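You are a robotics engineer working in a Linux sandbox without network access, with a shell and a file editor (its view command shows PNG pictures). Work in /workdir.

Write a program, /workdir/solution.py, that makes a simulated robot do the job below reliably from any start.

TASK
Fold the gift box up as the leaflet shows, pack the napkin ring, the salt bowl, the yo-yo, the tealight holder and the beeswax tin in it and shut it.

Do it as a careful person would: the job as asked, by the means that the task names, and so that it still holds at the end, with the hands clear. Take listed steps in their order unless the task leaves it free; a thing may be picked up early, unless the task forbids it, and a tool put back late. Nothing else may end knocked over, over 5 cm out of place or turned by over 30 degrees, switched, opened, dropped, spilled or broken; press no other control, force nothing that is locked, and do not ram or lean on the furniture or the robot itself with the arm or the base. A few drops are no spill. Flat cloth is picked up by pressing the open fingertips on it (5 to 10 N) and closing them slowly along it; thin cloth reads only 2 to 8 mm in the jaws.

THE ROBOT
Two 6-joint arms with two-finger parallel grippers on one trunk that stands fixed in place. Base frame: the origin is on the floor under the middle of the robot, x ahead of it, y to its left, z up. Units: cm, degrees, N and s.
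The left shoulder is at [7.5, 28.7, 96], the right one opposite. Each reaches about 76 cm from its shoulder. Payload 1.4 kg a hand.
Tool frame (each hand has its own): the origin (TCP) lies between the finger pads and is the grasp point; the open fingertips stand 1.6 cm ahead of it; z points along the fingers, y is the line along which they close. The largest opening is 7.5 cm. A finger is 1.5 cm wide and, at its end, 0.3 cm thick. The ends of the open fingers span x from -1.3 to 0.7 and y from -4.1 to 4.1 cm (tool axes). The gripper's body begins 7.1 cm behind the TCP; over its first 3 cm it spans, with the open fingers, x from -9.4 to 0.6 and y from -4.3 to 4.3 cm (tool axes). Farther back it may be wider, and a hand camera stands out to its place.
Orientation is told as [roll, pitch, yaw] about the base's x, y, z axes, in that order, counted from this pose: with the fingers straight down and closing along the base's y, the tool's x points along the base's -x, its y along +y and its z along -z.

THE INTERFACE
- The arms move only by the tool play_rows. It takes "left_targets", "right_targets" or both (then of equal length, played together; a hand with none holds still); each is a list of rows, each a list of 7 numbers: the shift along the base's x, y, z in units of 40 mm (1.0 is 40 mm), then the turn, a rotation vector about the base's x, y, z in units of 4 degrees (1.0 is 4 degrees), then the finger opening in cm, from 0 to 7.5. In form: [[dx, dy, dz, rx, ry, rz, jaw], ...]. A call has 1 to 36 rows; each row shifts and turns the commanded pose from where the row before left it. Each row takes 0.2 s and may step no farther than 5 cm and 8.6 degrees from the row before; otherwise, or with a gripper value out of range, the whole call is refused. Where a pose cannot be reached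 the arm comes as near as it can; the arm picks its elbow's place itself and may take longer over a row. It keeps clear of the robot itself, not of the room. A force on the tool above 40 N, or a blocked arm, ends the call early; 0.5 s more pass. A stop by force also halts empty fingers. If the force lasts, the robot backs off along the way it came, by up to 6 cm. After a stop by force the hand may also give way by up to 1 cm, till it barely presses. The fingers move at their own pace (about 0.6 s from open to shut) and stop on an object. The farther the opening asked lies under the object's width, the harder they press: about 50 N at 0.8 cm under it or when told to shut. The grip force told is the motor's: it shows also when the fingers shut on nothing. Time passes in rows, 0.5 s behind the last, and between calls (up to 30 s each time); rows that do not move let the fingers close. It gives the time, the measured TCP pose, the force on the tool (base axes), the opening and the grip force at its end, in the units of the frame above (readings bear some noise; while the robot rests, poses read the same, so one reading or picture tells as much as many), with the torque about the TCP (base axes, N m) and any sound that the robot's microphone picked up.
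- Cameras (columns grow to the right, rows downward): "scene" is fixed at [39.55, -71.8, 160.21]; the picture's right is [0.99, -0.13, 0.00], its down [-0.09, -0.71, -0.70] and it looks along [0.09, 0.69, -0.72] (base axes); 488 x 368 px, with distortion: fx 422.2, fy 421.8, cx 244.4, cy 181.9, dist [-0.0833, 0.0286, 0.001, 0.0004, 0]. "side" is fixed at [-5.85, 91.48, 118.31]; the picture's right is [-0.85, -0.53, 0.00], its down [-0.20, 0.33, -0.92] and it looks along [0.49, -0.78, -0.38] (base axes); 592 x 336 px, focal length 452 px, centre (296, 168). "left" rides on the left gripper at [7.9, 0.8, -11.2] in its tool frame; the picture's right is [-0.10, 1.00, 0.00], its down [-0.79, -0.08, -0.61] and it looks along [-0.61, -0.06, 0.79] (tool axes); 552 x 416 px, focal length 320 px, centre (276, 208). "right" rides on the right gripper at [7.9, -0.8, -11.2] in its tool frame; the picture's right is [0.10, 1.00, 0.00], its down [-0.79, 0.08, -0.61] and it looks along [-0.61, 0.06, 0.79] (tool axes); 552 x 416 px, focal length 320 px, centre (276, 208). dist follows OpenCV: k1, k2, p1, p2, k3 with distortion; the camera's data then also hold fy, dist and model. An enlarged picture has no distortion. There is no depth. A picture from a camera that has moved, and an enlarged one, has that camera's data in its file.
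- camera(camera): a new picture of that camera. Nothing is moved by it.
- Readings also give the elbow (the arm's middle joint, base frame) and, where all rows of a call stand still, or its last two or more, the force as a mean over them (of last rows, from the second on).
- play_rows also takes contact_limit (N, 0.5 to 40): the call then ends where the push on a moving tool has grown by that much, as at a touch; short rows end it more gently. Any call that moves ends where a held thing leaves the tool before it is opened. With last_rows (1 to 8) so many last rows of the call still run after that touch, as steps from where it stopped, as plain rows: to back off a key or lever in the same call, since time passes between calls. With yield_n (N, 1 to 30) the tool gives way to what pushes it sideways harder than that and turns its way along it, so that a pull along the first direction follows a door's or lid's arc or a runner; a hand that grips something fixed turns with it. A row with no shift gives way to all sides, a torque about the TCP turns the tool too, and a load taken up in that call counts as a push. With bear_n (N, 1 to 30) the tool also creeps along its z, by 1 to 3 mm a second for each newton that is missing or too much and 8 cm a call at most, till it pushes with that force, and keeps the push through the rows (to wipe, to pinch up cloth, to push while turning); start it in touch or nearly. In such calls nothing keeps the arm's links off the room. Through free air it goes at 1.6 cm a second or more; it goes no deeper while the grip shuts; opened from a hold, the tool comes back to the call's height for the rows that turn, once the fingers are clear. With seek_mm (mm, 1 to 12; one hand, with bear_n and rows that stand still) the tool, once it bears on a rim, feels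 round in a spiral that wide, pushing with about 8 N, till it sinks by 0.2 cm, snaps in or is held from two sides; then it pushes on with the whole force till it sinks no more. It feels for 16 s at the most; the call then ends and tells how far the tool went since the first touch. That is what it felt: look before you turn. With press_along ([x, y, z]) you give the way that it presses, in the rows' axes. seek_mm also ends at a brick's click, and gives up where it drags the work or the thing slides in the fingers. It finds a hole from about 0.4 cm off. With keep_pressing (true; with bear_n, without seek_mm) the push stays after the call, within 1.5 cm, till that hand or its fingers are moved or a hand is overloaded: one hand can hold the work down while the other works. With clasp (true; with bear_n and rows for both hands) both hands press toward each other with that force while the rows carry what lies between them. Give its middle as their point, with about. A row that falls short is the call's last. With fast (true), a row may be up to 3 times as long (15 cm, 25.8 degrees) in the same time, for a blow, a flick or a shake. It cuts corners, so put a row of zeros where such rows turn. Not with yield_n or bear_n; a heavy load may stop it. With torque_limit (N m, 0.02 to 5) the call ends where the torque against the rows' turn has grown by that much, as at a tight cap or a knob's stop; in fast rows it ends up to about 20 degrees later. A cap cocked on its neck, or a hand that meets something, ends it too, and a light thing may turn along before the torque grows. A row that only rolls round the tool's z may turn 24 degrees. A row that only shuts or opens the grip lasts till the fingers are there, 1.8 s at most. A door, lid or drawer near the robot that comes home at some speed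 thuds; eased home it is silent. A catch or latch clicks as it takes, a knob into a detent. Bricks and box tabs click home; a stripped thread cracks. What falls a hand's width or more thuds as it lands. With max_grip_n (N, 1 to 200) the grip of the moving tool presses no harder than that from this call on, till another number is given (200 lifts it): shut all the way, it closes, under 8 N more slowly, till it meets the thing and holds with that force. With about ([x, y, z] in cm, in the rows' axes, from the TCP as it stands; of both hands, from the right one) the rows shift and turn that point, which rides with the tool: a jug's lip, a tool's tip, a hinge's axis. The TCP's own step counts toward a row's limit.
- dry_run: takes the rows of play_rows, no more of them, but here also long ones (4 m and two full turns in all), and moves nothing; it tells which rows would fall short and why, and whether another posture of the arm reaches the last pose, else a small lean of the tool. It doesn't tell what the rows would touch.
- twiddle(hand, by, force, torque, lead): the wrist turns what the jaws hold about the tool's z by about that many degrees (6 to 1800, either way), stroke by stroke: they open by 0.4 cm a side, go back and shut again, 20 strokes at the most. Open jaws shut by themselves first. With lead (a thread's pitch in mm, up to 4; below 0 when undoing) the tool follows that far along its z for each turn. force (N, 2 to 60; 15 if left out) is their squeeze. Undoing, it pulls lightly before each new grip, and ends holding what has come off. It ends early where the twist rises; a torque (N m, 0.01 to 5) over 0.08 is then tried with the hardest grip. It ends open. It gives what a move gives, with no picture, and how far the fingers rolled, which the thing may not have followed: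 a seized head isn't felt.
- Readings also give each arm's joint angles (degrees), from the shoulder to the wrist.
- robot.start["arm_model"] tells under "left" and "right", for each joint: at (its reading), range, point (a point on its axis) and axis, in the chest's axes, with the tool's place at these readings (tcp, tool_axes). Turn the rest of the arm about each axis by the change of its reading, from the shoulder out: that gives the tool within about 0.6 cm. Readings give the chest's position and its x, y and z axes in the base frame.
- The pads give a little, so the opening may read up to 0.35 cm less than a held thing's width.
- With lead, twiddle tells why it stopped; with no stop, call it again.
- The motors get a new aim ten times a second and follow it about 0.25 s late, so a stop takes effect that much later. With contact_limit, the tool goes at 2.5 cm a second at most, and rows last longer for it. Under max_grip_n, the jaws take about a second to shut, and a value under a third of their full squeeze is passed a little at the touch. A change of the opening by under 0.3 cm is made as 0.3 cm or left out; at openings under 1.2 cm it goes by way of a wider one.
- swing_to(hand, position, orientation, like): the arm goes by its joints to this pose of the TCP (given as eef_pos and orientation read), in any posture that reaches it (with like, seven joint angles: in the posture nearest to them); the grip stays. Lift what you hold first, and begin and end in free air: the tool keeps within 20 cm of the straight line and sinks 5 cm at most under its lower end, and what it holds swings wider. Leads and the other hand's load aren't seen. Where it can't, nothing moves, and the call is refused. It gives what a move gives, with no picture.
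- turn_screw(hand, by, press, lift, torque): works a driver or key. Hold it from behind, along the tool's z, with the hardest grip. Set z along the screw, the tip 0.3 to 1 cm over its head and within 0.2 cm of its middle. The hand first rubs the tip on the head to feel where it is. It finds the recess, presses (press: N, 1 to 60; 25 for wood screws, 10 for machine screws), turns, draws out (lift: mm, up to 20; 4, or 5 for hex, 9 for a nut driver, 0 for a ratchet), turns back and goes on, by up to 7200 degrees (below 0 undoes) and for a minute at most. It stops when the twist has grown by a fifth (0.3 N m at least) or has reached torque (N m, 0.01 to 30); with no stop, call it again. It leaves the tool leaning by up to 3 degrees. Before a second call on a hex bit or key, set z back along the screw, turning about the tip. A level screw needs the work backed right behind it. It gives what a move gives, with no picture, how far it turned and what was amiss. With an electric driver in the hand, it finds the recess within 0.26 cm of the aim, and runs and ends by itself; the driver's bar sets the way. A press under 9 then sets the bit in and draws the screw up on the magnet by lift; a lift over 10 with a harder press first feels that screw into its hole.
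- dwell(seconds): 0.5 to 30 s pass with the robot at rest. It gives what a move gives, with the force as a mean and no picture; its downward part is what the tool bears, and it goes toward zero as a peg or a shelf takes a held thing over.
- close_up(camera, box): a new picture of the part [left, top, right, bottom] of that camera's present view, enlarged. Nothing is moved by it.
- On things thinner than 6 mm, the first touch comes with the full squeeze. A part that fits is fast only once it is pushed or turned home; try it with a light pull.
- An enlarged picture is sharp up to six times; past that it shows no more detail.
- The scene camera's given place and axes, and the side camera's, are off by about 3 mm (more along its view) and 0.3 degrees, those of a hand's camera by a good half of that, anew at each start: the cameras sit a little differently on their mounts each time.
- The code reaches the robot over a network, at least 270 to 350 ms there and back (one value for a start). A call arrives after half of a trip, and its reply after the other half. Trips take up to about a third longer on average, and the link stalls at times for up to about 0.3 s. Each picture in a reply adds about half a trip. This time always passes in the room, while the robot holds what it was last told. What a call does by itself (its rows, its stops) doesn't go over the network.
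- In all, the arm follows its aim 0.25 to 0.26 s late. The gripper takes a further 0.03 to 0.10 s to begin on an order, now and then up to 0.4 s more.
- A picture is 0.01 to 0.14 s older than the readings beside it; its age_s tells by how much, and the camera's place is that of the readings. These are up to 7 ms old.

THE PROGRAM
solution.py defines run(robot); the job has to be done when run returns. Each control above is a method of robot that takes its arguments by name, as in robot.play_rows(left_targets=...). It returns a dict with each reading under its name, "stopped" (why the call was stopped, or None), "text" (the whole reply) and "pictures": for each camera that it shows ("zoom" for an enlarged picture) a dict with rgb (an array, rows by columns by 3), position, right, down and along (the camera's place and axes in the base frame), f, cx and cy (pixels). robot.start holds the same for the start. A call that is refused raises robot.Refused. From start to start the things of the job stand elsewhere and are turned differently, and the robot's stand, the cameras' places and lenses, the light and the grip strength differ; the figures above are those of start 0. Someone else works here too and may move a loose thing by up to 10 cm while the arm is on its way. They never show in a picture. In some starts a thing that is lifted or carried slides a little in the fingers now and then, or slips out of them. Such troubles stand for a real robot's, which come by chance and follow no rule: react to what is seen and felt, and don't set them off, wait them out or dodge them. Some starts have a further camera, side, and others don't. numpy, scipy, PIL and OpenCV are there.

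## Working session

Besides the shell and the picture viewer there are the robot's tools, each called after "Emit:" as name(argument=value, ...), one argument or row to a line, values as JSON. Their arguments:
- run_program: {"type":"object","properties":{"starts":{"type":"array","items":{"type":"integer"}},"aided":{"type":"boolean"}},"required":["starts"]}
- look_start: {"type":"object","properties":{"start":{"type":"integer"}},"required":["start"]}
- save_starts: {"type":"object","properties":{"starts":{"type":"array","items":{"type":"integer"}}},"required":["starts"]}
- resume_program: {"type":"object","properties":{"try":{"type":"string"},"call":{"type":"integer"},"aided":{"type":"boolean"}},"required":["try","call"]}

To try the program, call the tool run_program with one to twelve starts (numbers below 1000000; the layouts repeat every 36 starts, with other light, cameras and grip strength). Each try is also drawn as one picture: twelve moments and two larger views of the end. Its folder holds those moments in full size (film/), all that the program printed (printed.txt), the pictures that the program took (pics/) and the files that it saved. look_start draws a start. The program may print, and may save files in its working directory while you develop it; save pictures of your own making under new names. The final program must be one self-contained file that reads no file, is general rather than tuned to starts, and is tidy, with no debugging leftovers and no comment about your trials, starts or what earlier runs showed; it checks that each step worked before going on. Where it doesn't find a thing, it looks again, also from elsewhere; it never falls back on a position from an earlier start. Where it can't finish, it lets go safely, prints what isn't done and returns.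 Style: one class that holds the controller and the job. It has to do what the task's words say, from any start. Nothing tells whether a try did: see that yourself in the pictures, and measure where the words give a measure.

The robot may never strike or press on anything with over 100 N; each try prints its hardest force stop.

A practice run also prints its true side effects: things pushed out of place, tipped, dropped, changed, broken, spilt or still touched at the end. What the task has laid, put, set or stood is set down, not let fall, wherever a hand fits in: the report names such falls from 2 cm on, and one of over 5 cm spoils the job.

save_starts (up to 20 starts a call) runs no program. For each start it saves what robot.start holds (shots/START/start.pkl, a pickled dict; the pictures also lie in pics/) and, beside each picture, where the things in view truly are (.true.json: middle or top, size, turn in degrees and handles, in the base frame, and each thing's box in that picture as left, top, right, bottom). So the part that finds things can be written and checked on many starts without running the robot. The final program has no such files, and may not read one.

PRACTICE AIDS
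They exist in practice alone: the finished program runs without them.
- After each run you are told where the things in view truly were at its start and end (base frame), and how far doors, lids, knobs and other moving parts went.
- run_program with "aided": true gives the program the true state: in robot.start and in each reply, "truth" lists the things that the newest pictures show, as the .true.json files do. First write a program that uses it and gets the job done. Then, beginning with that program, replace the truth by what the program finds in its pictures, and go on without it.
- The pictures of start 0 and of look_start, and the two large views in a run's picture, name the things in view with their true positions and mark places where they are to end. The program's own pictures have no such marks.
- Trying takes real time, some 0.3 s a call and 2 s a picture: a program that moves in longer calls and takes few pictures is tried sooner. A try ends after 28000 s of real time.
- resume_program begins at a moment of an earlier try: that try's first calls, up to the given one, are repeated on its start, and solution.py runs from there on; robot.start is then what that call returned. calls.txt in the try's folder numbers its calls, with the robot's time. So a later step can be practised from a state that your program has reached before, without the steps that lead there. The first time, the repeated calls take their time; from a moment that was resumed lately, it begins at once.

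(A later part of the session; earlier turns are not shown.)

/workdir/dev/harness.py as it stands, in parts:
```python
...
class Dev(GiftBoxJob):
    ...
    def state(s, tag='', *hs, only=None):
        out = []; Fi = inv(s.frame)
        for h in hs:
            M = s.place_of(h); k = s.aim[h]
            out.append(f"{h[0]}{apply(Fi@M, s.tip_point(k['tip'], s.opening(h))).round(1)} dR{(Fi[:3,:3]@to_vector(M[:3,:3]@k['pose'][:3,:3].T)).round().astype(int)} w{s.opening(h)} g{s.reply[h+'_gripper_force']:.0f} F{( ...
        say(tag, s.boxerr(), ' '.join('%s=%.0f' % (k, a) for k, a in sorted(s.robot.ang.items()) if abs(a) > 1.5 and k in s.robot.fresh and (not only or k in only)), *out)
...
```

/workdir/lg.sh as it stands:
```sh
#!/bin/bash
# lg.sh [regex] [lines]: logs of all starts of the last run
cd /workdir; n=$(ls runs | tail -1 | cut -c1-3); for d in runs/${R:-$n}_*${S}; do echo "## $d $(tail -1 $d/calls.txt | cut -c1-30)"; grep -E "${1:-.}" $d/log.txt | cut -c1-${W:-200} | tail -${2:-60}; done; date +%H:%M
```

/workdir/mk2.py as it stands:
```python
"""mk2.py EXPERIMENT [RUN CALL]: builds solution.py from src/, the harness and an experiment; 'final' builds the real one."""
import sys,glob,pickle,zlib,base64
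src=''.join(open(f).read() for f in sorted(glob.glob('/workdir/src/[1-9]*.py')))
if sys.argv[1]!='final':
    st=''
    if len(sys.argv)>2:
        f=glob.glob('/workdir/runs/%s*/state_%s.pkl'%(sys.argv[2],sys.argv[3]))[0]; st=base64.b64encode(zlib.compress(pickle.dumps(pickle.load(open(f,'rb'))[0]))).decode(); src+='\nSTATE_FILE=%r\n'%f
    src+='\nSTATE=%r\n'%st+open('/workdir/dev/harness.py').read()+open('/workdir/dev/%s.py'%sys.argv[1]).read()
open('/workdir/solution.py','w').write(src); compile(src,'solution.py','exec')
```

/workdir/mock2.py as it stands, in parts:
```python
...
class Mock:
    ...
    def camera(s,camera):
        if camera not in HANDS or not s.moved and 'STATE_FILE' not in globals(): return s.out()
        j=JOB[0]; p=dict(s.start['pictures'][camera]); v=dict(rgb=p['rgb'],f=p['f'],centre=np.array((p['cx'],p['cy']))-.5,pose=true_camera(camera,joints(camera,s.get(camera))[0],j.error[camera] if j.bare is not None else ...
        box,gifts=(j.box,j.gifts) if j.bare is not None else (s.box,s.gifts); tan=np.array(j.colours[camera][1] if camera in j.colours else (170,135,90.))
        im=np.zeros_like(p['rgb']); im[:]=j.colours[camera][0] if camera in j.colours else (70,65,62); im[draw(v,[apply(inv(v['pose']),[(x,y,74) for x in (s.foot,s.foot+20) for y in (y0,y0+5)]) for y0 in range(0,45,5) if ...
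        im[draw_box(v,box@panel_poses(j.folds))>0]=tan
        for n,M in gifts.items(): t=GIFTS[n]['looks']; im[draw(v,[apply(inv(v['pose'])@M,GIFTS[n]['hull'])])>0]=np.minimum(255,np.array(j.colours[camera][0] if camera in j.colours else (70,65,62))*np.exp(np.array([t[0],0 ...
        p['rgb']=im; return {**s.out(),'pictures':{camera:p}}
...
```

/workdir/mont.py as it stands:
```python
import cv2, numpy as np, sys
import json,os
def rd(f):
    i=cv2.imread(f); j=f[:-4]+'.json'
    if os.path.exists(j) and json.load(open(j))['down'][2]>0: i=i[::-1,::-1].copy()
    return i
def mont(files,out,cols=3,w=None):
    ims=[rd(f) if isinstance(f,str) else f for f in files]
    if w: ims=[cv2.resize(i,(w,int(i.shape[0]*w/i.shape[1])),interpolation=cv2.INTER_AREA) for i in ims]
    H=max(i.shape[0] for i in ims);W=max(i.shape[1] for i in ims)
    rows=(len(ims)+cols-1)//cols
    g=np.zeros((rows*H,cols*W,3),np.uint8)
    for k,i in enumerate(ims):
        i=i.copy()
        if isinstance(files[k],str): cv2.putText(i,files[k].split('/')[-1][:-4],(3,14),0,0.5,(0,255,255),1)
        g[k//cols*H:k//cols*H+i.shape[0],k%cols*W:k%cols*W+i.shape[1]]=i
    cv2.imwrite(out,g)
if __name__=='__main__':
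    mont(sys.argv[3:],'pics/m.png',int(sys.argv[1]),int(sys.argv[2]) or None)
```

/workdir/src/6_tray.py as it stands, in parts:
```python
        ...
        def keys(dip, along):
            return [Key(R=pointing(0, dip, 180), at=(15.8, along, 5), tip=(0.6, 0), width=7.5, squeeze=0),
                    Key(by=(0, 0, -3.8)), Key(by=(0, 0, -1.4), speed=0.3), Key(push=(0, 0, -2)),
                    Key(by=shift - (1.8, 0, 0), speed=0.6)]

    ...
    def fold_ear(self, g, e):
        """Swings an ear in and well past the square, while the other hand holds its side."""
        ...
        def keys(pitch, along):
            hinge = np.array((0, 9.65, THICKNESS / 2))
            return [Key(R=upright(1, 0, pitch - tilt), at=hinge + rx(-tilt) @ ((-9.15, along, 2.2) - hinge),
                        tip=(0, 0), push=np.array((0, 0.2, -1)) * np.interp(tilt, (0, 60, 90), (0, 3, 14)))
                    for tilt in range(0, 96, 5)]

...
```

Emit:
run_program(
  starts=[1,5,10,20,23,28],
  aided=true,
)

```text
start 1: the program ran to its end; ended at 1832 s after 561 calls; force stops 1, the hardest at 40 N; side effects: none; picture: runs/091_start1/film.png
truly, at the start (base frame, cm): gift box middle [41.5, 17.9, 74.1], turned 3.0 degrees; napkin ring middle [30.8, -15.1, 75.2], turned -86.0 degrees; gift box inside top [41.5, 18.0, 74.3], turned 3.0 degrees; salt bowl middle [46.0, -10.5, 75.2], turned 121.0 degrees; yo-yo middle [60.6, -4.0, 75.2], turned -72.0 degrees; tealight holder middle [44.5, -21.2, 75.2], turned -61.0 degrees; beeswax tin middle [33.2, -22.7, 75.0], turned 74.0 degrees; gift box left front ear middle [30.7, 4.9, 74.1], turned to -0.0 degrees (shut 90.0, open 0.0); gift box left side middle [29.9, 17.2, 74.1], turned to 0.0 degrees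 (shut 90.0, open 0.0); gift box front wall middle [42.3, 5.7, 74.1], turned to -0.0 degrees (shut 90.0, open 0.0); gift box wall top middle [42.4, 3.0, 74.1], turned to -0.0 degrees (shut 90.0, open 0.0); gift box inner wall middle [42.6, 0.2, 74.1], turned to 0.0 degrees (shut 90.0, open 0.0); gift box left back ear middle [29.2, 29.2, 74.1], turned to 0.0 degrees (shut 90.0, open 0.0); gift box back wall middle [40.8, 30.0, 74.1], turned to -0.0 degrees (shut 90.0, open 0.0); gift box right front ear middle [53.9, 6.3, 74.1], turned to -0.0 degrees (shut 90.0, open 0.0); gift box right side middle [53.1, 18.6, 74.1], turned to 0.0 degrees (shut 90.0, open 0.0)
truly, at the end (base frame, cm): gift box middle [41.0, -1.0, 74.1], turned 13.0 degrees; napkin ring middle [41.0, -1.0, 75.5], turned -102.0 degrees; gift box inside top [40.9, -0.8, 74.3], turned 13.0 degrees; salt bowl middle [37.5, -6.1, 75.5], turned 121.0 degrees; yo-yo middle [44.1, 4.3, 75.5], turned -43.0 degrees; tealight holder middle [35.1, 2.1, 75.5], turned 14.0 degrees; beeswax tin middle [46.1, -4.3, 75.3], turned 88.0 degrees; gift box left lid wing middle [32.6, -2.6, 77.2], turned to 94.1 degrees (shut 90.0, open 0.0); gift box left side middle [32.1, -3.1, 76.6], turned to 89.6 degrees (shut 90.0, open 0.0); gift box lid middle [40.8, -0.3, 79.2], turned to 91.9 degrees (shut 90.0, open 0.0); gift box left front ear middle [37.1, -11.5, 76.6], turned to 89.6 degrees (shut 90.0, open 0.0); gift box wall top middle [43.2, -10.1, 79.1], turned to 88.5 degrees (shut 90.0, open 0.0); gift box left back ear middle [32.6, 6.6, 76.6], turned to 89.4 degrees (shut 90.0, open 0.0); gift box lid flap middle [43.0, -9.3, 77.3], turned to 87.6 degrees (shut 90.0, open 0.0); gift box inner wall middle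 [43.1, -9.7, 76.7], turned to 90.7 degrees (shut 90.0, open 0.0); gift box front wall middle [43.2, -10.4, 76.6], turned to 89.4 degrees (shut 90.0, open 0.0)
truly, parts that move: gift box left front ear turns from 90 (shut) to 0 (open) degrees: -0 at the start, -14.8 to 146.6 on the way, 89.6 at the end; gift box left side turns from 90 (shut) to 0 (open) degrees: 0 at the start, 0 to 141.6 on the way, 89.6 at the end; gift box front wall turns from 90 (shut) to 0 (open) degrees: -0 at the start, -0 to 91.1 on the way, 89.4 at the end; gift box wall top turns from 90 (shut) to 0 (open) degrees: -0 at the start, -0 to 97.5 on the way, 88.5 at the end; gift box inner wall turns from 90 (shut) to 0 (open) degrees: 0 at the start, 0 to 108.7 on the way, 90.7 at the end; gift box left back ear turns from 90 (shut) to 0 (open) degrees: 0 at the start, -14.7 to 153.3 on the way, 89.4 at the end; gift box back wall turns from 90 (shut) to 0 (open) degrees: -0 at the start, -0.1 to 91.2 on the way, 87.4 at the end; gift box right front ear turns from 90 (shut) to 0 (open) degrees: -0 at the start, -6.4 to 155.6 on the way, 89.6 at the end

start 5: the program ran to its end; ended at 1829 s after 550 calls; force stops 0; side effects: none; picture: runs/091_start5/film.png
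truly, at the start (base frame, cm): gift box middle [33.9, 17.3, 74.1], turned -4.0 degrees; napkin ring middle [33.8, -26.3, 75.2], turned 17.0 degrees; gift box inside top [33.9, 17.5, 74.3], turned -4.0 degrees; salt bowl middle [39.1, -16.7, 75.2], turned -177.0 degrees; yo-yo middle [44.6, -25.4, 75.2], turned 47.0 degrees; tealight holder middle [32.1, -35.1, 75.2], turned 168.0 degrees; beeswax tin middle [51.4, -9.4, 75.0], turned 116.0 degrees; gift box left front ear middle [21.6, 5.8, 74.1], turned to -0.0 degrees (shut 90.0, open 0.0); gift box front wall middle [33.2, 5.2, 74.1], turned to -0.0 degrees (shut 90.0, open 0.0); gift box wall top middle [33.0, 2.4, 74.1], turned to -0.0 degrees (shut 90.0, open 0.0); gift box inner wall middle [32.8, -0.3, 74.1], turned to 0.0 degrees (shut 90.0, open 0.0); gift box left side middle [22.3, 18.0, 74.1], turned to 0.0 degrees (shut 90.0, open 0.0); gift box right front ear middle [44.7, 4.3, 74.1], turned to -0.0 degrees (shut 90.0, open 0.0); gift box right side middle [45.5, 16.6, 74.1], turned to 0.0 degrees (shut 90.0, open 0.0); gift box left back ear middle [23.1, 30.0, 74.1], turned to 0.0 degrees (shut 90.0, open 0.0); gift box back wall middle [34.6, 29.4, 74.1], turned to -0.0 degrees (shut 90.0, open 0.0)
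truly, at the end (base frame, cm): gift box middle [40.7, -0.4, 74.1], turned 14.0 degrees; napkin ring middle [40.7, -0.4, 75.5], turned 62.0 degrees; gift box inside top [40.7, -0.2, 74.3], turned 14.0 degrees; salt bowl middle [37.7, -5.9, 75.5], turned -147.0 degrees; yo-yo middle [44.2, 5.0, 75.5], turned 75.0 degrees; tealight holder middle [35.3, 2.9, 75.5], turned -166.0 degrees; beeswax tin middle [46.3, -3.5, 75.3], turned 130.0 degrees; gift box left lid wing middle [32.3, -2.1, 77.2], turned to 94.2 degrees (shut 90.0, open 0.0); gift box left side middle [31.9, -2.5, 76.6], turned to 90.9 degrees (shut 90.0, open 0.0); gift box lid middle [40.6, 0.3, 79.1], turned to 92.0 degrees (shut 90.0, open 0.0); gift box left front ear middle [36.9, -10.9, 76.6], turned to 89.6 degrees (shut 90.0, open 0.0); gift box wall top middle [42.9, -9.5, 79.1], turned to 89.2 degrees (shut 90.0, open 0.0); gift box left back ear middle [32.4, 7.2, 76.6], turned to 89.9 degrees (shut 90.0, open 0.0); gift box lid flap middle [42.7, -8.7, 77.2], turned to 87.6 degrees (shut 90.0, open 0.0); gift box inner wall middle [42.9, -9.1, 76.6], turned to 90.0 degrees (shut 90.0, open 0.0); gift box front wall middle [43.0, -9.8, 76.6], turned to 89.4 degrees (shut 90.0, open 0.0)
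truly, parts that move: gift box left front ear turns from 90 (shut) to 0 (open) degrees: -0 at the start, -21.8 to 148.7 on the way, 89.6 at the end; gift box front wall turns from 90 (shut) to 0 (open) degrees: -0 at the start, -0 to 91.1 on the way, 89.4 at the end; gift box wall top turns from 90 (shut) to 0 (open) degrees: -0 at the start, -0 to 97.7 on the way, 89.2 at the end; gift box inner wall turns from 90 (shut) to 0 (open) degrees: 0 at the start, 0 to 109.2 on the way, 90 at the end; gift box left side turns from 90 (shut) to 0 (open) degrees: 0 at the start, 0 to 144 on the way, 90.9 at the end; gift box right front ear turns from 90 (shut) to 0 (open) degrees: -0 at the start, -4.8 to 159.3 on the way, 89.6 at the end; gift box right side turns from 90 (shut) to 0 (open) degrees: 0 at the start, 0 to 136.7 on the way, 89.6 at the end; gift box left back ear turns from 90 (shut) to 0 (open) degrees: 0 at the start, -21.8 to 154.7 on the way, 89.9 at the end

start 10: the program ran to its end; ended at 2044 s after 608 calls; force stops 1, the hardest at 40 N; side effects: none; picture: runs/091_start10/film.png
truly, at the start (base frame, cm): gift box middle [49.7, 26.7, 74.1], turned 26.0 degrees; napkin ring middle [43.1, -9.9, 75.2], turned -11.0 degrees; gift box inside top [49.7, 26.8, 74.3], turned 26.0 degrees; salt bowl middle [40.6, -28.8, 75.2], turned -160.0 degrees; yo-yo middle [34.5, -13.5, 75.2], turned -157.0 degrees; tealight holder middle [49.1, -18.9, 75.2], turned 77.0 degrees; beeswax tin middle [67.3, -8.6, 75.0], turned -110.0 degrees; gift box left side middle [39.3, 21.6, 74.1], turned to 0.0 degrees (shut 90.0, open 0.0); gift box left front ear middle [44.6, 10.6, 74.1], turned to -0.0 degrees (shut 90.0, open 0.0); gift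 box left back ear middle [34.1, 32.5, 74.1], turned to 0.0 degrees (shut 90.0, open 0.0); gift box front wall middle [55.0, 15.8, 74.1], turned to -0.0 degrees (shut 90.0, open 0.0); gift box wall top middle [56.2, 13.2, 74.1], turned to -0.0 degrees (shut 90.0, open 0.0); gift box inner wall middle [57.4, 10.8, 74.1], turned to 0.0 degrees (shut 90.0, open 0.0); gift box back wall middle [44.5, 37.6, 74.1], turned to -0.0 degrees (shut 90.0, open 0.0); gift box left lid wing middle [29.7, 43.7, 74.1], turned to 0.0 degrees (shut 90.0, open 0.0); gift box right side middle [60.2, 31.7, 74.1], turned to 0.0 degrees (shut 90.0, open 0.0)
truly, at the end (base frame, cm): gift box middle [50.0, -23.7, 74.1], turned 1.0 degrees; napkin ring middle [49.5, -23.6, 75.5], turned -54.0 degrees; gift box inside top [49.9, -23.5, 74.3], turned 1.0 degrees; salt bowl middle [45.3, -27.7, 75.5], turned -143.0 degrees; yo-yo middle [53.8, -18.6, 75.5], turned -156.0 degrees; tealight holder middle [44.7, -19.0, 75.5], turned 92.0 degrees; beeswax tin middle [54.0, -27.2, 75.3], turned -109.0 degrees; gift box lid flap middle [49.5, -3.4, 95.7], turned to 56.2 degrees (shut 90.0, open 0.0); gift box left lid wing middle [41.0, -8.2, 86.9], turned to 94.0 degrees (shut 90.0, open 0.0); gift box lid middle [49.5, -6.4, 85.7], turned to 20.2 degrees (shut 90.0, open 0.0); gift box right lid wing middle [58.8, -7.7, 86.9], turned to 75.4 degrees (shut 90.0, open 0.0); gift box left back ear middle [43.4, -14.6, 76.5], turned to 90.4 degrees (shut 90.0, open 0.0); gift box back wall middle [49.7, -12.3, 75.8], turned to 43.5 degrees (shut 90.0, open 0.0); gift box left side middle [40.9, -23.9, 76.6], turned to 91.1 degrees (shut 90.0, open 0.0); gift box right back ear middle [56.2, -14.3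, 76.6], turned to 91.0 degrees (shut 90.0, open 0.0); gift box right side middle [59.1, -23.5, 76.6], turned to 89.0 degrees (shut 90.0, open 0.0)
truly, parts that move: gift box left side turns from 90 (shut) to 0 (open) degrees: 0 at the start, 0 to 141.6 on the way, 91.1 at the end; gift box left front ear turns from 90 (shut) to 0 (open) degrees: -0 at the start, -14.7 to 147.8 on the way, 89.6 at the end; gift box left back ear turns from 90 (shut) to 0 (open) degrees: 0 at the start, -14.7 to 153.9 on the way, 90.4 at the end; gift box front wall turns from 90 (shut) to 0 (open) degrees: -0 at the start, -0 to 91.2 on the way, 89.4 at the end; gift box wall top turns from 90 (shut) to 0 (open) degrees: -0 at the start, -0 to 98 on the way, 88.2 at the end; gift box inner wall turns from 90 (shut) to 0 (open) degrees: 0 at the start, 0 to 108.8 on the way, 91 at the end; gift box back wall turns from 90 (shut) to 0 (open) degrees: -0 at the start, -0.2 to 90.5 on the way, 43.5 at the end; gift box left lid wing turns from 90 (shut) to 0 (open) degrees: 0 at the start, -0.1 to 158.6 on the way, 94 at the end

start 20: the program ran to its end; ended at 1365 s after 423 calls; force stops 1, the hardest at 40 N; side effects: none; picture: runs/091_start20/film.png
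truly, at the start (base frame, cm): gift box middle [48.9, 21.6, 74.1], turned 3.0 degrees; napkin ring middle [58.6, -1.6, 75.2], turned -162.0 degrees; gift box inside top [48.9, 21.8, 74.3], turned 3.0 degrees; salt bowl middle [55.1, -11.8, 75.2], turned -118.0 degrees; yo-yo middle [57.6, -23.5, 75.2], turned -62.0 degrees; tealight holder middle [70.1, 2.1, 75.2], turned -5.0 degrees; beeswax tin middle [43.3, -10.3, 75.0], turned -127.0 degrees; gift box left side middle [37.3, 21.0, 74.1], turned to 0.0 degrees (shut 90.0, open 0.0); gift box left front ear middle [38.0, 8.7, 74.1], turned to -0.0 degrees (shut 90.0, open 0.0); gift box left back ear middle [36.7, 33.0, 74.1], turned to 0.0 degrees (shut 90.0, open 0.0); gift box front wall middle [49.6, 9.5, 74.1], turned to -0.0 degrees (shut 90.0, open 0.0); gift box wall top middle [49.8, 6.7, 74.1], turned to -0.0 degrees (shut 90.0, open 0.0); gift box inner wall middle [49.9, 4.0, 74.1], turned to 0.0 degrees (shut 90.0, open 0.0); gift box back wall middle [48.3, 33.7, 74.1], turned to -0.0 degrees (shut 90.0, open 0.0); wax pot middle [37.0, -76.0, 76.0], turned -90.0 degrees; gift box left lid wing middle [37.0, 45.0, 74.1], turned to 0.0 degrees (shut 90.0, open 0.0)
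truly, at the end (base frame, cm): gift box middle [33.4, -19.5, 74.2], turned 8.0 degrees; napkin ring middle [48.1, -18.3, 75.2], turned -177.0 degrees; gift box inside top [33.3, -19.4, 74.3], turned 8.0 degrees; salt bowl middle [55.1, -11.8, 75.2], turned -118.0 degrees; yo-yo middle [57.6, -23.5, 75.2], turned -62.0 degrees; tealight holder middle [70.1, 2.1, 75.2], turned -5.0 degrees; beeswax tin middle [48.5, -27.4, 75.0], turned -157.0 degrees; gift box left side middle [24.0, -20.8, 76.6], turned to 82.6 degrees (shut 90.0, open 0.0); gift box right back ear middle [38.8, -9.3, 77.0], turned to 88.9 degrees (shut 90.0, open 0.0); gift box left back ear middle [22.3, -8.8, 76.6], turned to -0.7 degrees (shut 90.0, open 0.0); gift box right side middle [42.8, -18.3, 76.6], turned to 81.8 degrees (shut 90.0, open 0.0); gift box inner wall middle [35.6, -36.3, 76.2], turned to 3.0 degrees (shut 90.0, open 0.0); gift box back wall middle [31.7, -7.5, 74.1], turned to 0.0 degrees (shut 90.0, open 0.0); gift box right front ear middle [41.1, -27.8, 77.0], turned to 90.9 degrees (shut 90.0, open 0.0); gift box left front ear middle [25.3, -32.9, 76.6], turned to -6.5 degrees (shut 90.0, open 0.0); gift box wall top middle [35.3, -34.2, 74.4], turned to 39.3 degrees (shut 90.0, open 0.0)
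truly, parts that move: gift box left side turns from 90 (shut) to 0 (open) degrees: 0 at the start, 0 to 140 on the way, 82.6 at the end; gift box left front ear turns from 90 (shut) to 0 (open) degrees: -0 at the start, -18.2 to -0 on the way, -6.5 at the end; gift box left back ear turns from 90 (shut) to 0 (open) degrees: 0 at the start, -11.3 to 0 on the way, -0.7 at the end; gift box front wall turns from 90 (shut) to 0 (open) degrees: -0 at the start, -0.2 to 11.6 on the way, -0.2 at the end; gift box wall top turns from 90 (shut) to 0 (open) degrees: -0 at the start, -0 to 79 on the way, 39.3 at the end; gift box inner wall turns from 90 (shut) to 0 (open) degrees: 0 at the start, 0 to 15.3 on the way, 3 at the end; gift box back wall turns from 90 (shut) to 0 (open) degrees: -0 at the start, -2.7 to 11.6 on the way, 0 at the end; gift box left lid wing turns from 90 (shut) to 0 (open) degrees: 0 at the start, 0 to 0 on the way, 0 at the end

start 23: the program ran to its end; ended at 1931 s after 591 calls; force stops 0; side effects: none; picture: runs/091_start23/film.png
truly, at the start (base frame, cm): gift box middle [32.1, 37.3, 74.1], turned -7.0 degrees; napkin ring middle [34.0, -6.8, 75.2], turned -122.0 degrees; gift box inside top [32.1, 37.5, 74.3], turned -7.0 degrees; salt bowl middle [43.1, -1.2, 75.2], turned 135.0 degrees; yo-yo middle [24.1, 12.4, 75.2], turned -175.0 degrees; tealight holder middle [33.0, 2.8, 75.2], turned -119.0 degrees; beeswax tin middle [23.9, -0.7, 75.0], turned -87.0 degrees; gift box front wall middle [30.6, 25.3, 74.1], turned to -0.0 degrees (shut 90.0, open 0.0); gift box left side middle [20.6, 38.8, 74.1], turned to 0.0 degrees (shut 90.0, open 0.0); gift box wall top middle [30.3, 22.5, 74.1], turned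 to -0.0 degrees (shut 90.0, open 0.0); gift box right side middle [43.6, 35.9, 74.1], turned to 0.0 degrees (shut 90.0, open 0.0); gift box back wall middle [33.6, 49.4, 74.1], turned to -0.0 degrees (shut 90.0, open 0.0); gift box left front ear middle [19.1, 26.6, 74.1], turned to -0.0 degrees (shut 90.0, open 0.0); gift box inner wall middle [29.9, 19.8, 74.1], turned to 0.0 degrees (shut 90.0, open 0.0); gift box right front ear middle [42.1, 23.7, 74.1], turned to -0.0 degrees (shut 90.0, open 0.0); gift box left back ear middle [22.1, 50.7, 74.1], turned to 0.0 degrees (shut 90.0, open 0.0)
truly, at the end (base frame, cm): gift box middle [41.5, -0.5, 74.1], turned 14.0 degrees; napkin ring middle [41.1, -0.6, 75.5], turned -126.0 degrees; gift box inside top [41.4, -0.3, 74.3], turned 14.0 degrees; salt bowl middle [37.9, -5.8, 75.5], turned 134.0 degrees; yo-yo middle [44.7, 4.8, 75.5], turned 169.0 degrees; tealight holder middle [35.6, 2.6, 75.5], turned -167.0 degrees; gift box left lid wing middle [33.0, -2.2, 77.1], turned to 91.5 degrees (shut 90.0, open 0.0); gift box left side middle [32.6, -2.7, 76.6], turned to 89.6 degrees (shut 90.0, open 0.0); gift box lid middle [41.3, 0.2, 79.0], turned to 92.6 degrees (shut 90.0, open 0.0); gift box left front ear middle [37.7, -11.1, 76.6], turned to 89.6 degrees (shut 90.0, open 0.0); gift box wall top middle [43.7, -9.6, 79.1], turned to 88.3 degrees (shut 90.0, open 0.0); gift box left back ear middle [33.0, 7.0, 76.6], turned to 89.8 degrees (shut 90.0, open 0.0); gift box lid flap middle [43.5, -8.8, 77.0], turned to 87.1 degrees (shut 90.0, open 0.0); gift box inner wall middle [43.6, -9.2, 76.7], turned to 90.9 degrees (shut 90.0, open 0.0); gift box front wall middle [43.8, -9.9, 76.6], turned to 89.4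 degrees (shut 90.0, open 0.0); gift box back wall middle [39.1, 9.0, 76.6], turned to 87.5 degrees (shut 90.0, open 0.0)
truly, parts that move: gift box front wall turns from 90 (shut) to 0 (open) degrees: -0 at the start, -0 to 91.1 on the way, 89.4 at the end; gift box left side turns from 90 (shut) to 0 (open) degrees: 0 at the start, 0 to 141.2 on the way, 89.6 at the end; gift box wall top turns from 90 (shut) to 0 (open) degrees: -0 at the start, -0 to 97.7 on the way, 88.3 at the end; gift box right side turns from 90 (shut) to 0 (open) degrees: 0 at the start, 0 to 138.2 on the way, 89.6 at the end; gift box back wall turns from 90 (shut) to 0 (open) degrees: -0 at the start, -0.2 to 87.5 on the way, 87.5 at the end; gift box left front ear turns from 90 (shut) to 0 (open) degrees: -0 at the start, -13.8 to 149.5 on the way, 89.6 at the end; gift box inner wall turns from 90 (shut) to 0 (open) degrees: 0 at the start, 0 to 108.9 on the way, 90.9 at the end; gift box right front ear turns from 90 (shut) to 0 (open) degrees: -0 at the start, -7.9 to 154.8 on the way, 89.6 at the end

start 28: the program ran to its end; ended at 1919 s after 575 calls; force stops 1, the hardest at 40 N; side effects: none; picture: runs/091_start28/film.png
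truly, at the start (base frame, cm): gift box middle [51.5, 11.9, 74.1], turned -27.0 degrees; napkin ring middle [44.3, -38.2, 75.2], turned 22.0 degrees; gift box inside top [51.6, 12.1, 74.3], turned -27.0 degrees; salt bowl middle [42.4, -14.3, 75.2], turned 103.0 degrees; yo-yo middle [51.4, -26.3, 75.2], turned -98.0 degrees; tealight holder middle [50.4, -16.5, 75.2], turned -171.0 degrees; beeswax tin middle [37.1, -22.4, 75.0], turned 80.0 degrees; gift box left front ear middle [35.6, 6.2, 74.1], turned to -0.0 degrees (shut 90.0, open 0.0); gift box inner wall middle [43.5, -3.8, 74.1], turned to 0.0 degrees (shut 90.0, open 0.0); gift box left side middle [41.2, 17.2, 74.1], turned to 0.0 degrees (shut 90.0, open 0.0); gift box wall top middle [44.8, -1.4, 74.1], turned to -0.0 degrees (shut 90.0, open 0.0); gift box front wall middle [46.0, 1.1, 74.1], turned to -0.0 degrees (shut 90.0, open 0.0); gift box left back ear middle [46.7, 27.9, 74.1], turned to 0.0 degrees (shut 90.0, open 0.0); gift box right front ear middle [56.3, -4.3, 74.1], turned to -0.0 degrees (shut 90.0, open 0.0); gift box right side middle [61.9, 6.7, 74.1], turned to 0.0 degrees (shut 90.0, open 0.0); gift box back wall middle [57.0, 22.7, 74.1], turned to -0.0 degrees (shut 90.0, open 0.0)
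truly, at the end (base frame, cm): gift box middle [45.7, -14.6, 74.1], turned 17.0 degrees; napkin ring middle [45.4, -14.2, 75.5], turned 69.0 degrees; gift box inside top [45.7, -14.5, 74.3], turned 17.0 degrees; salt bowl middle [42.2, -19.9, 75.5], turned 120.0 degrees; yo-yo middle [48.4, -8.9, 75.5], turned -51.0 degrees; tealight holder middle [39.5, -11.4, 75.5], turned -164.0 degrees; beeswax tin middle [50.8, -17.2, 75.3], turned 97.0 degrees; gift box left lid wing middle [31.9, 1.4, 84.9], turned to 93.9 degrees (shut 90.0, open 0.0); gift box left back ear middle [36.9, -7.5, 76.6], turned to 87.8 degrees (shut 90.0, open 0.0); gift box left side middle [37.0, -17.3, 76.6], turned to 89.8 degrees (shut 90.0, open 0.0); gift box lid middle [39.8, 4.9, 83.2], turned to 6.6 degrees (shut 90.0, open 0.0); gift box lid flap middle [38.0, 10.8, 91.3], turned to 64.4 degrees (shut 90.0, open 0.0); gift box back wall middle [42.4, -3.5, 75.6], turned to 35.9 degrees (shut 90.0, open 0.0); gift box wall top middle [48.4, -23.6, 79.1], turned to 88.5 degrees (shut 90.0, open 0.0); gift box right lid wing middle [48.4, 6.4, 84.9], turned to 92.5 degrees (shut 90.0, open 0.0); gift box right back ear middle [49.2, -3.9, 76.6], turned to 91.9 degrees (shut 90.0, open 0.0)
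truly, parts that move: gift box left front ear turns from 90 (shut) to 0 (open) degrees: -0 at the start, -11.9 to 151.9 on the way, 89.6 at the end; gift box inner wall turns from 90 (shut) to 0 (open) degrees: 0 at the start, 0 to 108.5 on the way, 90.7 at the end; gift box left side turns from 90 (shut) to 0 (open) degrees: 0 at the start, 0 to 140.3 on the way, 89.8 at the end; gift box wall top turns from 90 (shut) to 0 (open) degrees: -0 at the start, -0 to 97.5 on the way, 88.5 at the end; gift box front wall turns from 90 (shut) to 0 (open) degrees: -0 at the start, -0 to 91.4 on the way, 89.4 at the end; gift box left back ear turns from 90 (shut) to 0 (open) degrees: 0 at the start, -11.9 to 149.9 on the way, 87.8 at the end; gift box right front ear turns from 90 (shut) to 0 (open) degrees: -0 at the start, -5.8 to 155.1 on the way, 89.6 at the end; gift box right side turns from 90 (shut) to 0 (open) degrees: 0 at the start, 0 to 137.3 on the way, 89.2 at the end
```

```bash
cd /workdir && W=210 ./lg.sh 'PRINT|rror|GAVE|DONE|resync|out of reach|thud' 14; python3 mont.py 3 420 $(for s in 1 5 10 20 23 28; do ls runs/091_start$s/film/* | tail -1; done)
```

```text
## runs/091_start1 561 1831.7 s camera
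PRINT Trouble in raising the sides: stopped in row 8 (left hand): the force on the tool passed its limit at 40 N (the readings are from after the stop) ['raise_sides', 'stroke'] ['self.move(hand, Key(R=upright(
   > resync left
DONE LFE=90 LS=90 FW=89 WT=88 IW=91 LBE=89 BW=87 RFE=90 RS=90 LW=94 LID=92 RBE=90 FL=88 RW=95
## runs/091_start10 608 2043.2 s camera
PRINT Trouble in raising the sides: stopped in row 12 (left hand): the force on the tool passed its limit at 40 N (the readings are from after the stop) ['raise_sides', 'stroke'] ['self.move(hand, Key(R=upright
   > resync left
PRINT Trouble in shutting the lid: the lid springs open ['shut'] []
   > resync right
PRINT Trouble in shutting the lid: the lid springs open ['shut'] []
PRINT Trouble in shutting the lid: the right hand can't reach ['shut', 'travel'] ["self.travel('right', self.tuck_key(-17, 8))"]
PRINT Trouble in shutting the lid: the right hand can't reach ['shut', 'travel'] ["self.travel('right', self.tuck_key(-17, 8))"]
GAVE UP shutting the lid
## runs/091_start20 423 1364.4 s camera
PRINT Trouble in raising the sides: stopped in row 13 (left hand): the force on the tool passed its limit at 40 N (the readings are from after the stop) ['raise_sides', 'stroke'] ['self.move(hand, Key(R=upright
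   > resync left
PRINT Trouble in folding the front wall: the front wall is not in the jaws ['fold_front', 'grip_front'] []
PRINT Trouble in folding the front wall: the front wall is not in the jaws ['fold_front', 'grip_front'] []
   > 378 heard: thud
PRINT Trouble in folding the front wall: the front wall is not in the jaws ['fold_front', 'grip_front'] []
   > 418 left hand out of reach, approached as far as the arm can: row 2 (row 2: the arm would meet the robot's body; short by 0.7 cm and 0
PRINT Trouble in folding the front wall: the left hand falls short ['fold_front', 'raise_front', 'hold_side'] ['self.move(hand, Key(at=(9.25 * g, along, 1)), Key(width=0, r']
   > 419 left hand out of reach, approached as far as the arm can: row 1 (row 1: the arm would meet the robot's body; short by 0.5 cm and 0
GAVE UP folding the front wall
## runs/091_start23 591 1931.1 s camera
DONE FW=89 LS=90 WT=88 RS=90 BW=88 LFE=90 IW=91 RFE=90 LBE=90 RBE=90 LID=93 LW=92 RW=97 FL=87
## runs/091_start28 575 1919.1 s camera
PRINT Trouble in raising the sides: stopped in row 10 (left hand): the force on the tool passed its limit at 40 N (the readings are from after the stop) ['raise_sides', 'stroke'] ['self.move(hand, Key(R=upright
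   > resync left
PRINT Trouble in shutting the lid: the left hand can't reach ['shut', 'target'] []
PRINT Trouble in shutting the lid: the left hand can't reach ['shut', 'swing_lid', 'travel'] ["self.travel('left', self.lid_key(back, lid, way[0][2], 2.5))"]
PRINT Trouble in shutting the lid: the right hand can't reach ['shut', 'travel'] ["self.travel('right', self.tuck_key(-17, 8))"]
PRINT Trouble in shutting the lid: the right hand can't reach ['shut', 'travel'] ["self.travel('right', self.tuck_key(-17, 8))"]
GAVE UP shutting the lid
## runs/091_start5 550 1828.6 s camera
   > resync right
   > 211 left hand out of reach, approached as far as the arm can: row 11 (row 11: the arm would meet the robot's body; short by 0.3 cm and
PRINT Trouble in raising the sides: the left hand falls short ['raise_sides', 'stroke', 'touch_down'] ['self.move(hand, Key(at=np.add(at, (0, 0, 1))), Key(by=(0, 0,']
   > 212 left hand out of reach, approached as far as the arm can: row 1 (row 1: the arm would meet the robot's body; short by 0.5 cm and 1
   > resync left
   > 226 left hand out of reach, approached as far as the arm can: row 11 (row 11: the arm would meet the robot's body; short by 0.3 cm and
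PRINT Trouble in raising the sides: the left hand falls short ['raise_sides', 'stroke', 'touch_down'] ['self.move(hand, Key(at=np.add(at, (0, 0, 1))), Key(by=(0, 0,']
   > 227 left hand out of reach, approached as far as the arm can: row 1 (row 1: the arm would meet the robot's body; short by 0.5 cm and 1
   > resync left
DONE LFE=90 FW=89 WT=89 IW=90 LS=91 RFE=90 RS=90 LBE=90 BW=87 RBE=90 LW=94 LID=92 RW=95 FL=88
20:26
```

View /workdir/pics/m.png

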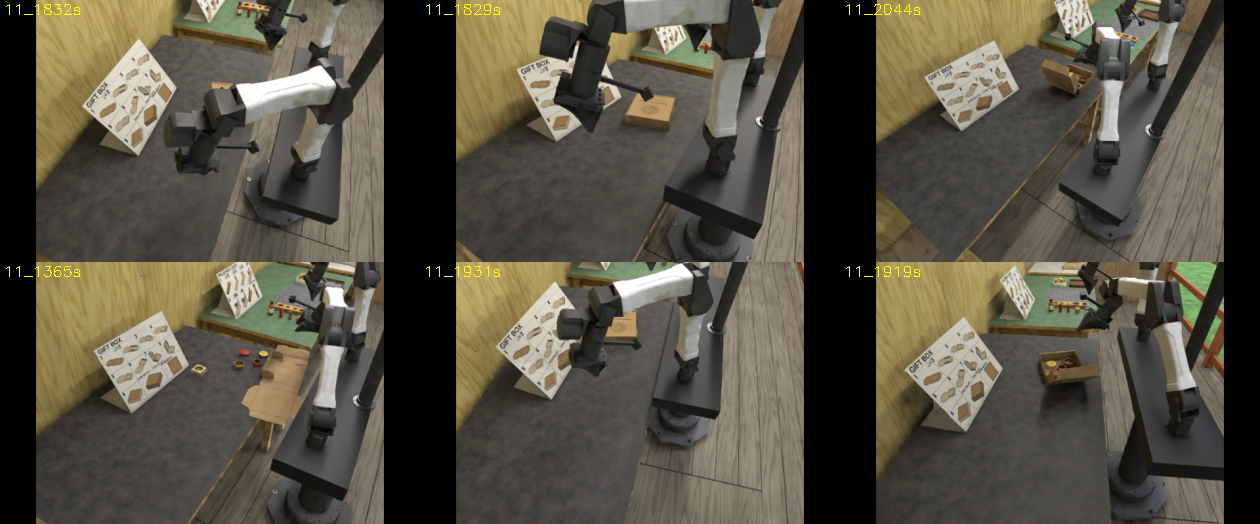

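```bash
cd /workdir && for s in 10 28 1 23; do echo "# $s"; sed -n '/== folding the flap/,$p' runs/091_start$s/log.txt | grep -v -E "^transfer|PRINT" | cut -c1-170 | head -13; done; echo '# 20'; sed -n '/== raising/,$p' runs/091_start20/log.txt | cut -c1-150 | head -24
```

```text
# 10
== folding the flap call 451 t 1522 cpu 45
crease_lid ?/21w0.0F4 ?/8w0.0F2
== creasing the lid call 460 t 1564 cpu 45
 look 463 r 0.99 (40.3,0.2,15) err-1.0,-0.2,-0.6 
gifts napk:-0.6,-0.0 teal:-0.6,-0.1,-0 salt:-0.9,-0.7 yo-y:-0.5,-0.0 bees:-0.3,-0.4 depth 73.0
== packing the gifts call 529 t 1753 cpu 53
 look 533 r 1.00 (40.6,0.3,15) err-0.7,-0.1,-0.1 BW=41/40 LID=7/8
 look 541 r 0.89 (43.1,-5.0,14) err-0.8,0.0,-0.3 LID=75/41
 look 550 r 0.26!FW!WT!LID!FL!LW!RW 0.96 (46.0,-12.5,14) err-0.8,-0.2,-0.4 
shut ?/42/48w0.0F23 ?/42/56w0.0F3 ?/42/56w0.0F19 ?/23/56w0.0F2 ?/?/?w0.0F1 44/20/56w0.0F1
 look 556 l 0.93 (46.0,-12.6,14) err-0.8,-0.3,-0.7 
 look 562 r 0.94 (45.8,-12.4,14) err-0.9,0.0,-0.5 BW=42/44 LID=22/20
   > resync right
# 28
== folding the flap call 455 t 1536 cpu 47
crease_lid ?/20w0.0F3 ?/7w0.0F2
== creasing the lid call 464 t 1577 cpu 47
 look 467 r 0.99 (40.4,-0.0,15) err-1.0,0.8,0.5 
gifts napk:-1.0,0.7 teal:-0.8,0.7,1 salt:-0.9,0.6 yo-y:-0.9,0.8 bees:-0.6,0.8 depth 74.5
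== packing the gifts call 517 t 1722 cpu 54
 look 521 r 0.98 (40.8,-0.1,16) err-0.6,0.6,0.8 BW=37/39 LID=10/7
 look 529 r 0.43!FW!RS 0.52!FW (40.8,-0.1,16) err-0.1,14.6,-1.8 LID=70/10
 look 529 r 0.21!BW!LID!RS 0.51!LBE!RS (40.8,-0.1,16) err-0.1,14.6,-1.8 LID=70/10
 look 532 r 0.46!FW!BW 0.60!FW!RW (40.8,-0.1,16) err-0.1,14.6,-1.7 LID=70/10
 look 532 r 0.52!BW!LID 0.84 (43.2,-7.1,-73) err0.0,7.1,-90.9 LID=39/10
shut ?/?/69w0.0F1 ?/7/69w0.0F1 83/12/?w0.0F2 74/10/64w0.0F2 74/10/64w0.0F1 74/10/64w0.0F1
 look 538 l 0.00!FW!LID!FL!LS!RBE!RW 0.03!FW!LID!LS!RBE (43.2,-7.1,-73) err-0.3,8.0,-90.2 
# 1
== folding the flap call 478 t 1580 cpu 46
crease_lid ?/21w0.0F4 ?/8w0.0F2
== creasing the lid call 487 t 1621 cpu 46
 look 490 r 0.99 (40.5,-0.0,15) err-0.4,0.2,0.2 
gifts napk:-0.4,0.3 teal:-0.1,0.4,-0 salt:-0.5,0.1 yo-y:-0.2,0.4 bees:-0.1,0.5 depth 68.0
== packing the gifts call 540 t 1759 cpu 52
 look 544 r 0.99 (40.7,0.0,15) err-0.2,0.2,0.1 BW=38/40 LID=9/8
 look 552 r 1.00 (40.7,-0.6,15) err-0.3,0.4,0.4 LID=68/67
 look 561 r 1.00 (40.5,-0.8,14) err-0.5,0.3,0.7 
shut ?/94/86w0.0F4 ?/94/85w0.0F4 ?/92/89w0.0F7 87/92/88w0.0F4 ?/92/88w0.0F1 ?/92/88w0.0F1
== shutting the lid call 561 t 1831 cpu 54
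DONE LFE=90 LS=90 FW=89 WT=88 IW=91 LBE=89 BW=87 RFE=90 RS=90 LW=94 LID=92 RBE=90 FL=88 RW=95
# 23
== folding the flap call 508 t 1673 cpu 51
crease_lid ?/20w0.0F5 ?/8w0.0F1
== creasing the lid call 517 t 1715 cpu 51
 look 520 r 0.98 (41.0,-0.1,14) err-0.7,-0.0,-0.6 
gifts napk:-0.4,0.2 teal:-0.4,0.2,-0 salt:-0.7,0.1 yo-y:-0.6,0.0 bees:-0.4,-0.3 depth 53.5
== packing the gifts call 570 t 1854 cpu 59
 look 574 r 1.00 (41.1,-0.3,15) err-0.7,-0.2,-0.3 BW=39/39 LID=6/7
 look 582 r 0.97 (41.3,-1.2,15) err-0.6,0.2,-0.5 LID=68/67
 look 591 r 1.00 (40.6,-0.7,14) err-0.9,0.1,-0.2 
shut ?/93/87w0.0F6 ?/93/87w0.0F3 ?/92/89w0.0F7 88/93/87w0.0F4 ?/93/87w0.0F1 ?/93/87w0.0F1
== shutting the lid call 591 t 1931 cpu 61
DONE FW=89 LS=90 WT=88 RS=90 BW=88 LFE=90 IW=91 RFE=90 LBE=90 RBE=90 LID=93 LW=92 RW=97 FL=87
# 20
== raising the sides call 222 t 598 cpu 23
 look 229 l 1.00 (38.8,7.9,-0) err-0.4,0.2,0.6 RS=75/73
slide_box 62/82w0.3F2
 look 241 l 1.00 (38.9,7.8,-0) err-0.4,0.1,-0.0 LS=83/83
crease_side -1 62w7.0F1 62w0.3F2
== creasing the left side call 241 t 684 cpu 25
 look 253 l 1.00 (38.8,7.8,-1) err-0.3,0.1,0.0 RS=84/82
crease_side 1 137w4.0F11 82w4.0F1
== creasing the right side call 253 t 743 cpu 26
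 look 267 r 0.94 (38.6,7.8,-1) err-0.3,-0.0,0.4 
fold_ear -1 -1 -0/113w0.1F1 -0/113w0.1F1
== folding the left front ear call 267 t 806 cpu 27
 look 281 l 0.89 (38.1,7.7,-1) err-0.3,0.0,0.1 
fold_ear -1 1 -2/124w0.0F2 -2/124w0.0F2
== folding the left back ear call 281 t 871 cpu 28
 look 295 r 0.88 (38.0,7.5,-1) err-0.3,-0.0,0.0 
fold_ear 1 -1 155/83w0.0F2 91/83w0.0F5
== folding the right front ear call 295 t 932 cpu 29
 look 309 l 0.89 (38.1,7.6,-1) err-0.3,0.1,0.1 
fold_ear 1 1 153/84w0.0F2 90/84w0.0F1
== folding the right back ear call 309 t 992 cpu 30
 look 313 r 0.81!LFE (37.8,7.7,-1) err-0.6,0.1,0.2 
raise_front 1/1/1w0.0F1 2/4/4w0.2F2 7/58/15w6.0F9
roll_front -0/68/14w3.2F16 -0/61/10w0.0F6 -0/61/10w0.0F6 -0/61/10w0.0F7
```

```bash
cd /workdir && for s in 1 5 10 23 28; do echo "# $s" $(grep -E "^fold_wing|look.* [LR]W=" runs/091_start$s/log.txt | sed -E 's/ look.*BW=[0-9/]*//' | cut -c1-70); done; grep -h "^fold_ear" runs/091_start{1,5,10,23,28}/log.txt | awk '{printf "%s,%s:%s %s | ",$2,$3,$4,$5} NR%4==0{print ""}'; grep -E "^stroke|^slide|^draw" runs/091_start*/log.txt | sed -E 's/runs.091_start([0-9]+).log.txt:/\1 /; s/stroke //; s/left/l/' | awk '{if($1!=p)printf "\n%s: ",$1; p=$1; if($2~/^[sd]/)printf "%s | ",$2; else printf "%s r%s g%s %s | ",$2,$6,$7,$8}'
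```

```text
# 1 LW=2/1 LW=81/82 LW=94/94 fold_wing -1 126w3.9F3 158w1.8F1 94w7.5F2 RW=1/0 RW=81/82 RW=92/96 fold_wing 1 123w4.1F2 160w1.7F1 96w7.5F2
# 5 LW=2/1 LW=80/82 LW=94/94 fold_wing -1 119w4.3F1 158w1.8F1 94w7.5F2 RW=0/0 RW=81/82 RW=92/95 fold_wing 1 126w3.9F1 159w1.7F1 95w7.5F2
# 10 LW=0/0 LW=83/82 LW=92/94 fold_wing -1 122w4.2F1 159w1.8F0 94w7.5F2 RW=4/0 RW=81/82 RW=93/82 fold_wing 1 108w4.4F1 131w3.4F1 82w7.5F2
# 23 LW=0/0 LW=80/82 LW=92/92 fold_wing -1 133w3.4F1 156w1.9F1 92w7.5F2 RW=-1/0 RW=83/83 RW=83/83 RW=90/90 RW=97/97 fold_wing 1 154w1.5F3 165w1.0F1 97w7.5F1
# 28 LW=2/0 LW=81/82 LW=93/94 fold_wing -1 124w4.0F2 157w1.8F1 94w7.5F3 RW=3/0 RW=81/82 RW=91/93 fold_wing 1 153w2.1F2 157w1.7F1 93w7.5F3
-1,-1:147/84w0.0F2 86/84w0.0F2 | -1,1:153/84w0.0F1 90/84w0.0F2 | 1,-1:156/83w0.0F3 91/83w0.0F1 | 1,1:153/83w0.0F1 90/83w0.0F1 | 
-1,-1:149/85w0.0F2 87/85w0.0F2 | -1,1:155/84w0.0F1 91/84w0.0F2 | 1,-1:159/83w0.0F3 94/83w0.0F1 | 1,1:153/83w0.0F2 90/83w0.0F3 | 
-1,-1:148/85w0.0F1 87/85w0.0F1 | -1,1:154/84w0.1F2 90/84w0.1F2 | 1,-1:158/83w0.0F2 93/83w0.0F2 | 1,1:155/84w0.0F1 91/84w0.0F1 | 
-1,-1:150/84w0.0F3 88/84w0.0F2 | -1,1:153/84w0.0F2 90/84w0.0F1 | 1,-1:155/84w0.0F2 91/84w0.0F2 | 1,1:155/84w0.0F2 91/84w0.0F1 | 
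-1,-1:152/84w0.0F1 89/84w0.0F2 | -1,1:150/84w0.0F1 88/84w0.0F2 | 1,-1:155/83w0.0F3 91/83w0.0F2 | 1,1:159/84w0.0F1 93/84w0.0F2 | 

1: 1 r30 g14 5w0.0F0 | 1 r30 g18 16w0.0F0 | 1 r46 g11 16w7.4F19 | 1 r46 g11 29w0.0F1 | 1 r46 g11 43w0.0F1 | 1 r46 g11 76w0.0F1 | -1 r30 g14 16w0.0F0 | -1 r38 g11 34w0.1F1 | -1 r38 g11 71w0.0F1 | slide_box | 
10: 1 r30 g14 1w0.0F1 | 1 r30 g18 17w0.0F1 | 1 r46 g11 34w0.0F2 | 1 r46 g11 77w0.0F1 | -1 r30 g11 3w0.0F1 | -1 r30 g14 18w0.0F1 | -1 r30 g11 29w0.0F1 | -1 r30 g11 29w7.5F19 | -1 r30 g11 65w0.0F3 | slide_box | 
20: -1 r30 g14 16w0.0F0 | -1 r30 g11 26w0.0F1 | -1 r30 g11 26w7.5F18 | -1 r30 g11 63w0.0F3 | slide_box | 1 r30 g14 14w0.0F1 | 1 r46 g11 32w0.0F1 | 1 r46 g11 73w0.0F1 | slide_box | 
23: 1 r30 g14 4w0.0F1 | 1 r30 g18 5w0.0F1 | 1 r30 g11 7w0.0F1 | 1 r46 g14 27w0.0F0 | 1 r46 g11 44w0.0F0 | 1 r46 g11 76w0.0F1 | slide_box | -1 r30 g18 16w0.0F0 | -1 r46 g11 35w0.0F1 | -1 r38 g11 72w0.0F1 | slide_box | 
28: draw_nearer | 1 r30 g14 7w0.0F3 | 1 r46 g18 28w0.0F2 | 1 r46 g11 44w0.0F1 | 1 r46 g11 76w0.0F2 | -1 r30 g11 5w0.0F1 | -1 r30 g14 18w0.0F1 | -1 r30 g11 18w7.5F19 | -1 r30 g11 36w0.0F1 | -1 r30 g11 67w0.0F1 | slide_box | 
5: 1 r30 g14 8w0.0F1 | 1 r46 g18 28w0.1F0 | 1 r46 g11 44w0.0F1 | 1 r46 g11 77w0.0F0 | slide_box | -1 r30 g11 5w0.0F1 | -1 r30 g14 16w0.1F1 | -1 r46 g11 16w7.5F1 | -1 r46 g11 16w7.5F1 | -1 r46 g11 34w0.0F1 | -1 r46 g11 77w0.0F1 | slide_box | 
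```

```bash
cd /workdir && cat > dev/g3.py <<'E'
def experiment(robot):
    s=Dev(robot); m=s.move_both; c=[0]
    def mb(paths,**o):
        h=list(paths)[0]; keys=paths[h]
        if o.get('hold')==25:
            for i in range(0,20,4):
                m({h:keys[i:i+4]}); s.state(' part','left','right')
                if i in (4,16): s.robot.camera(camera='left'); s.robot.camera(camera='right')
        else: m(paths,**o); s.state('mv',h)
    s.move_both=mb
    s.fold_ear(-1,-1)
E
python3 mk2.py g3 091_start20 253 && echo ok
```

```text
ok
```

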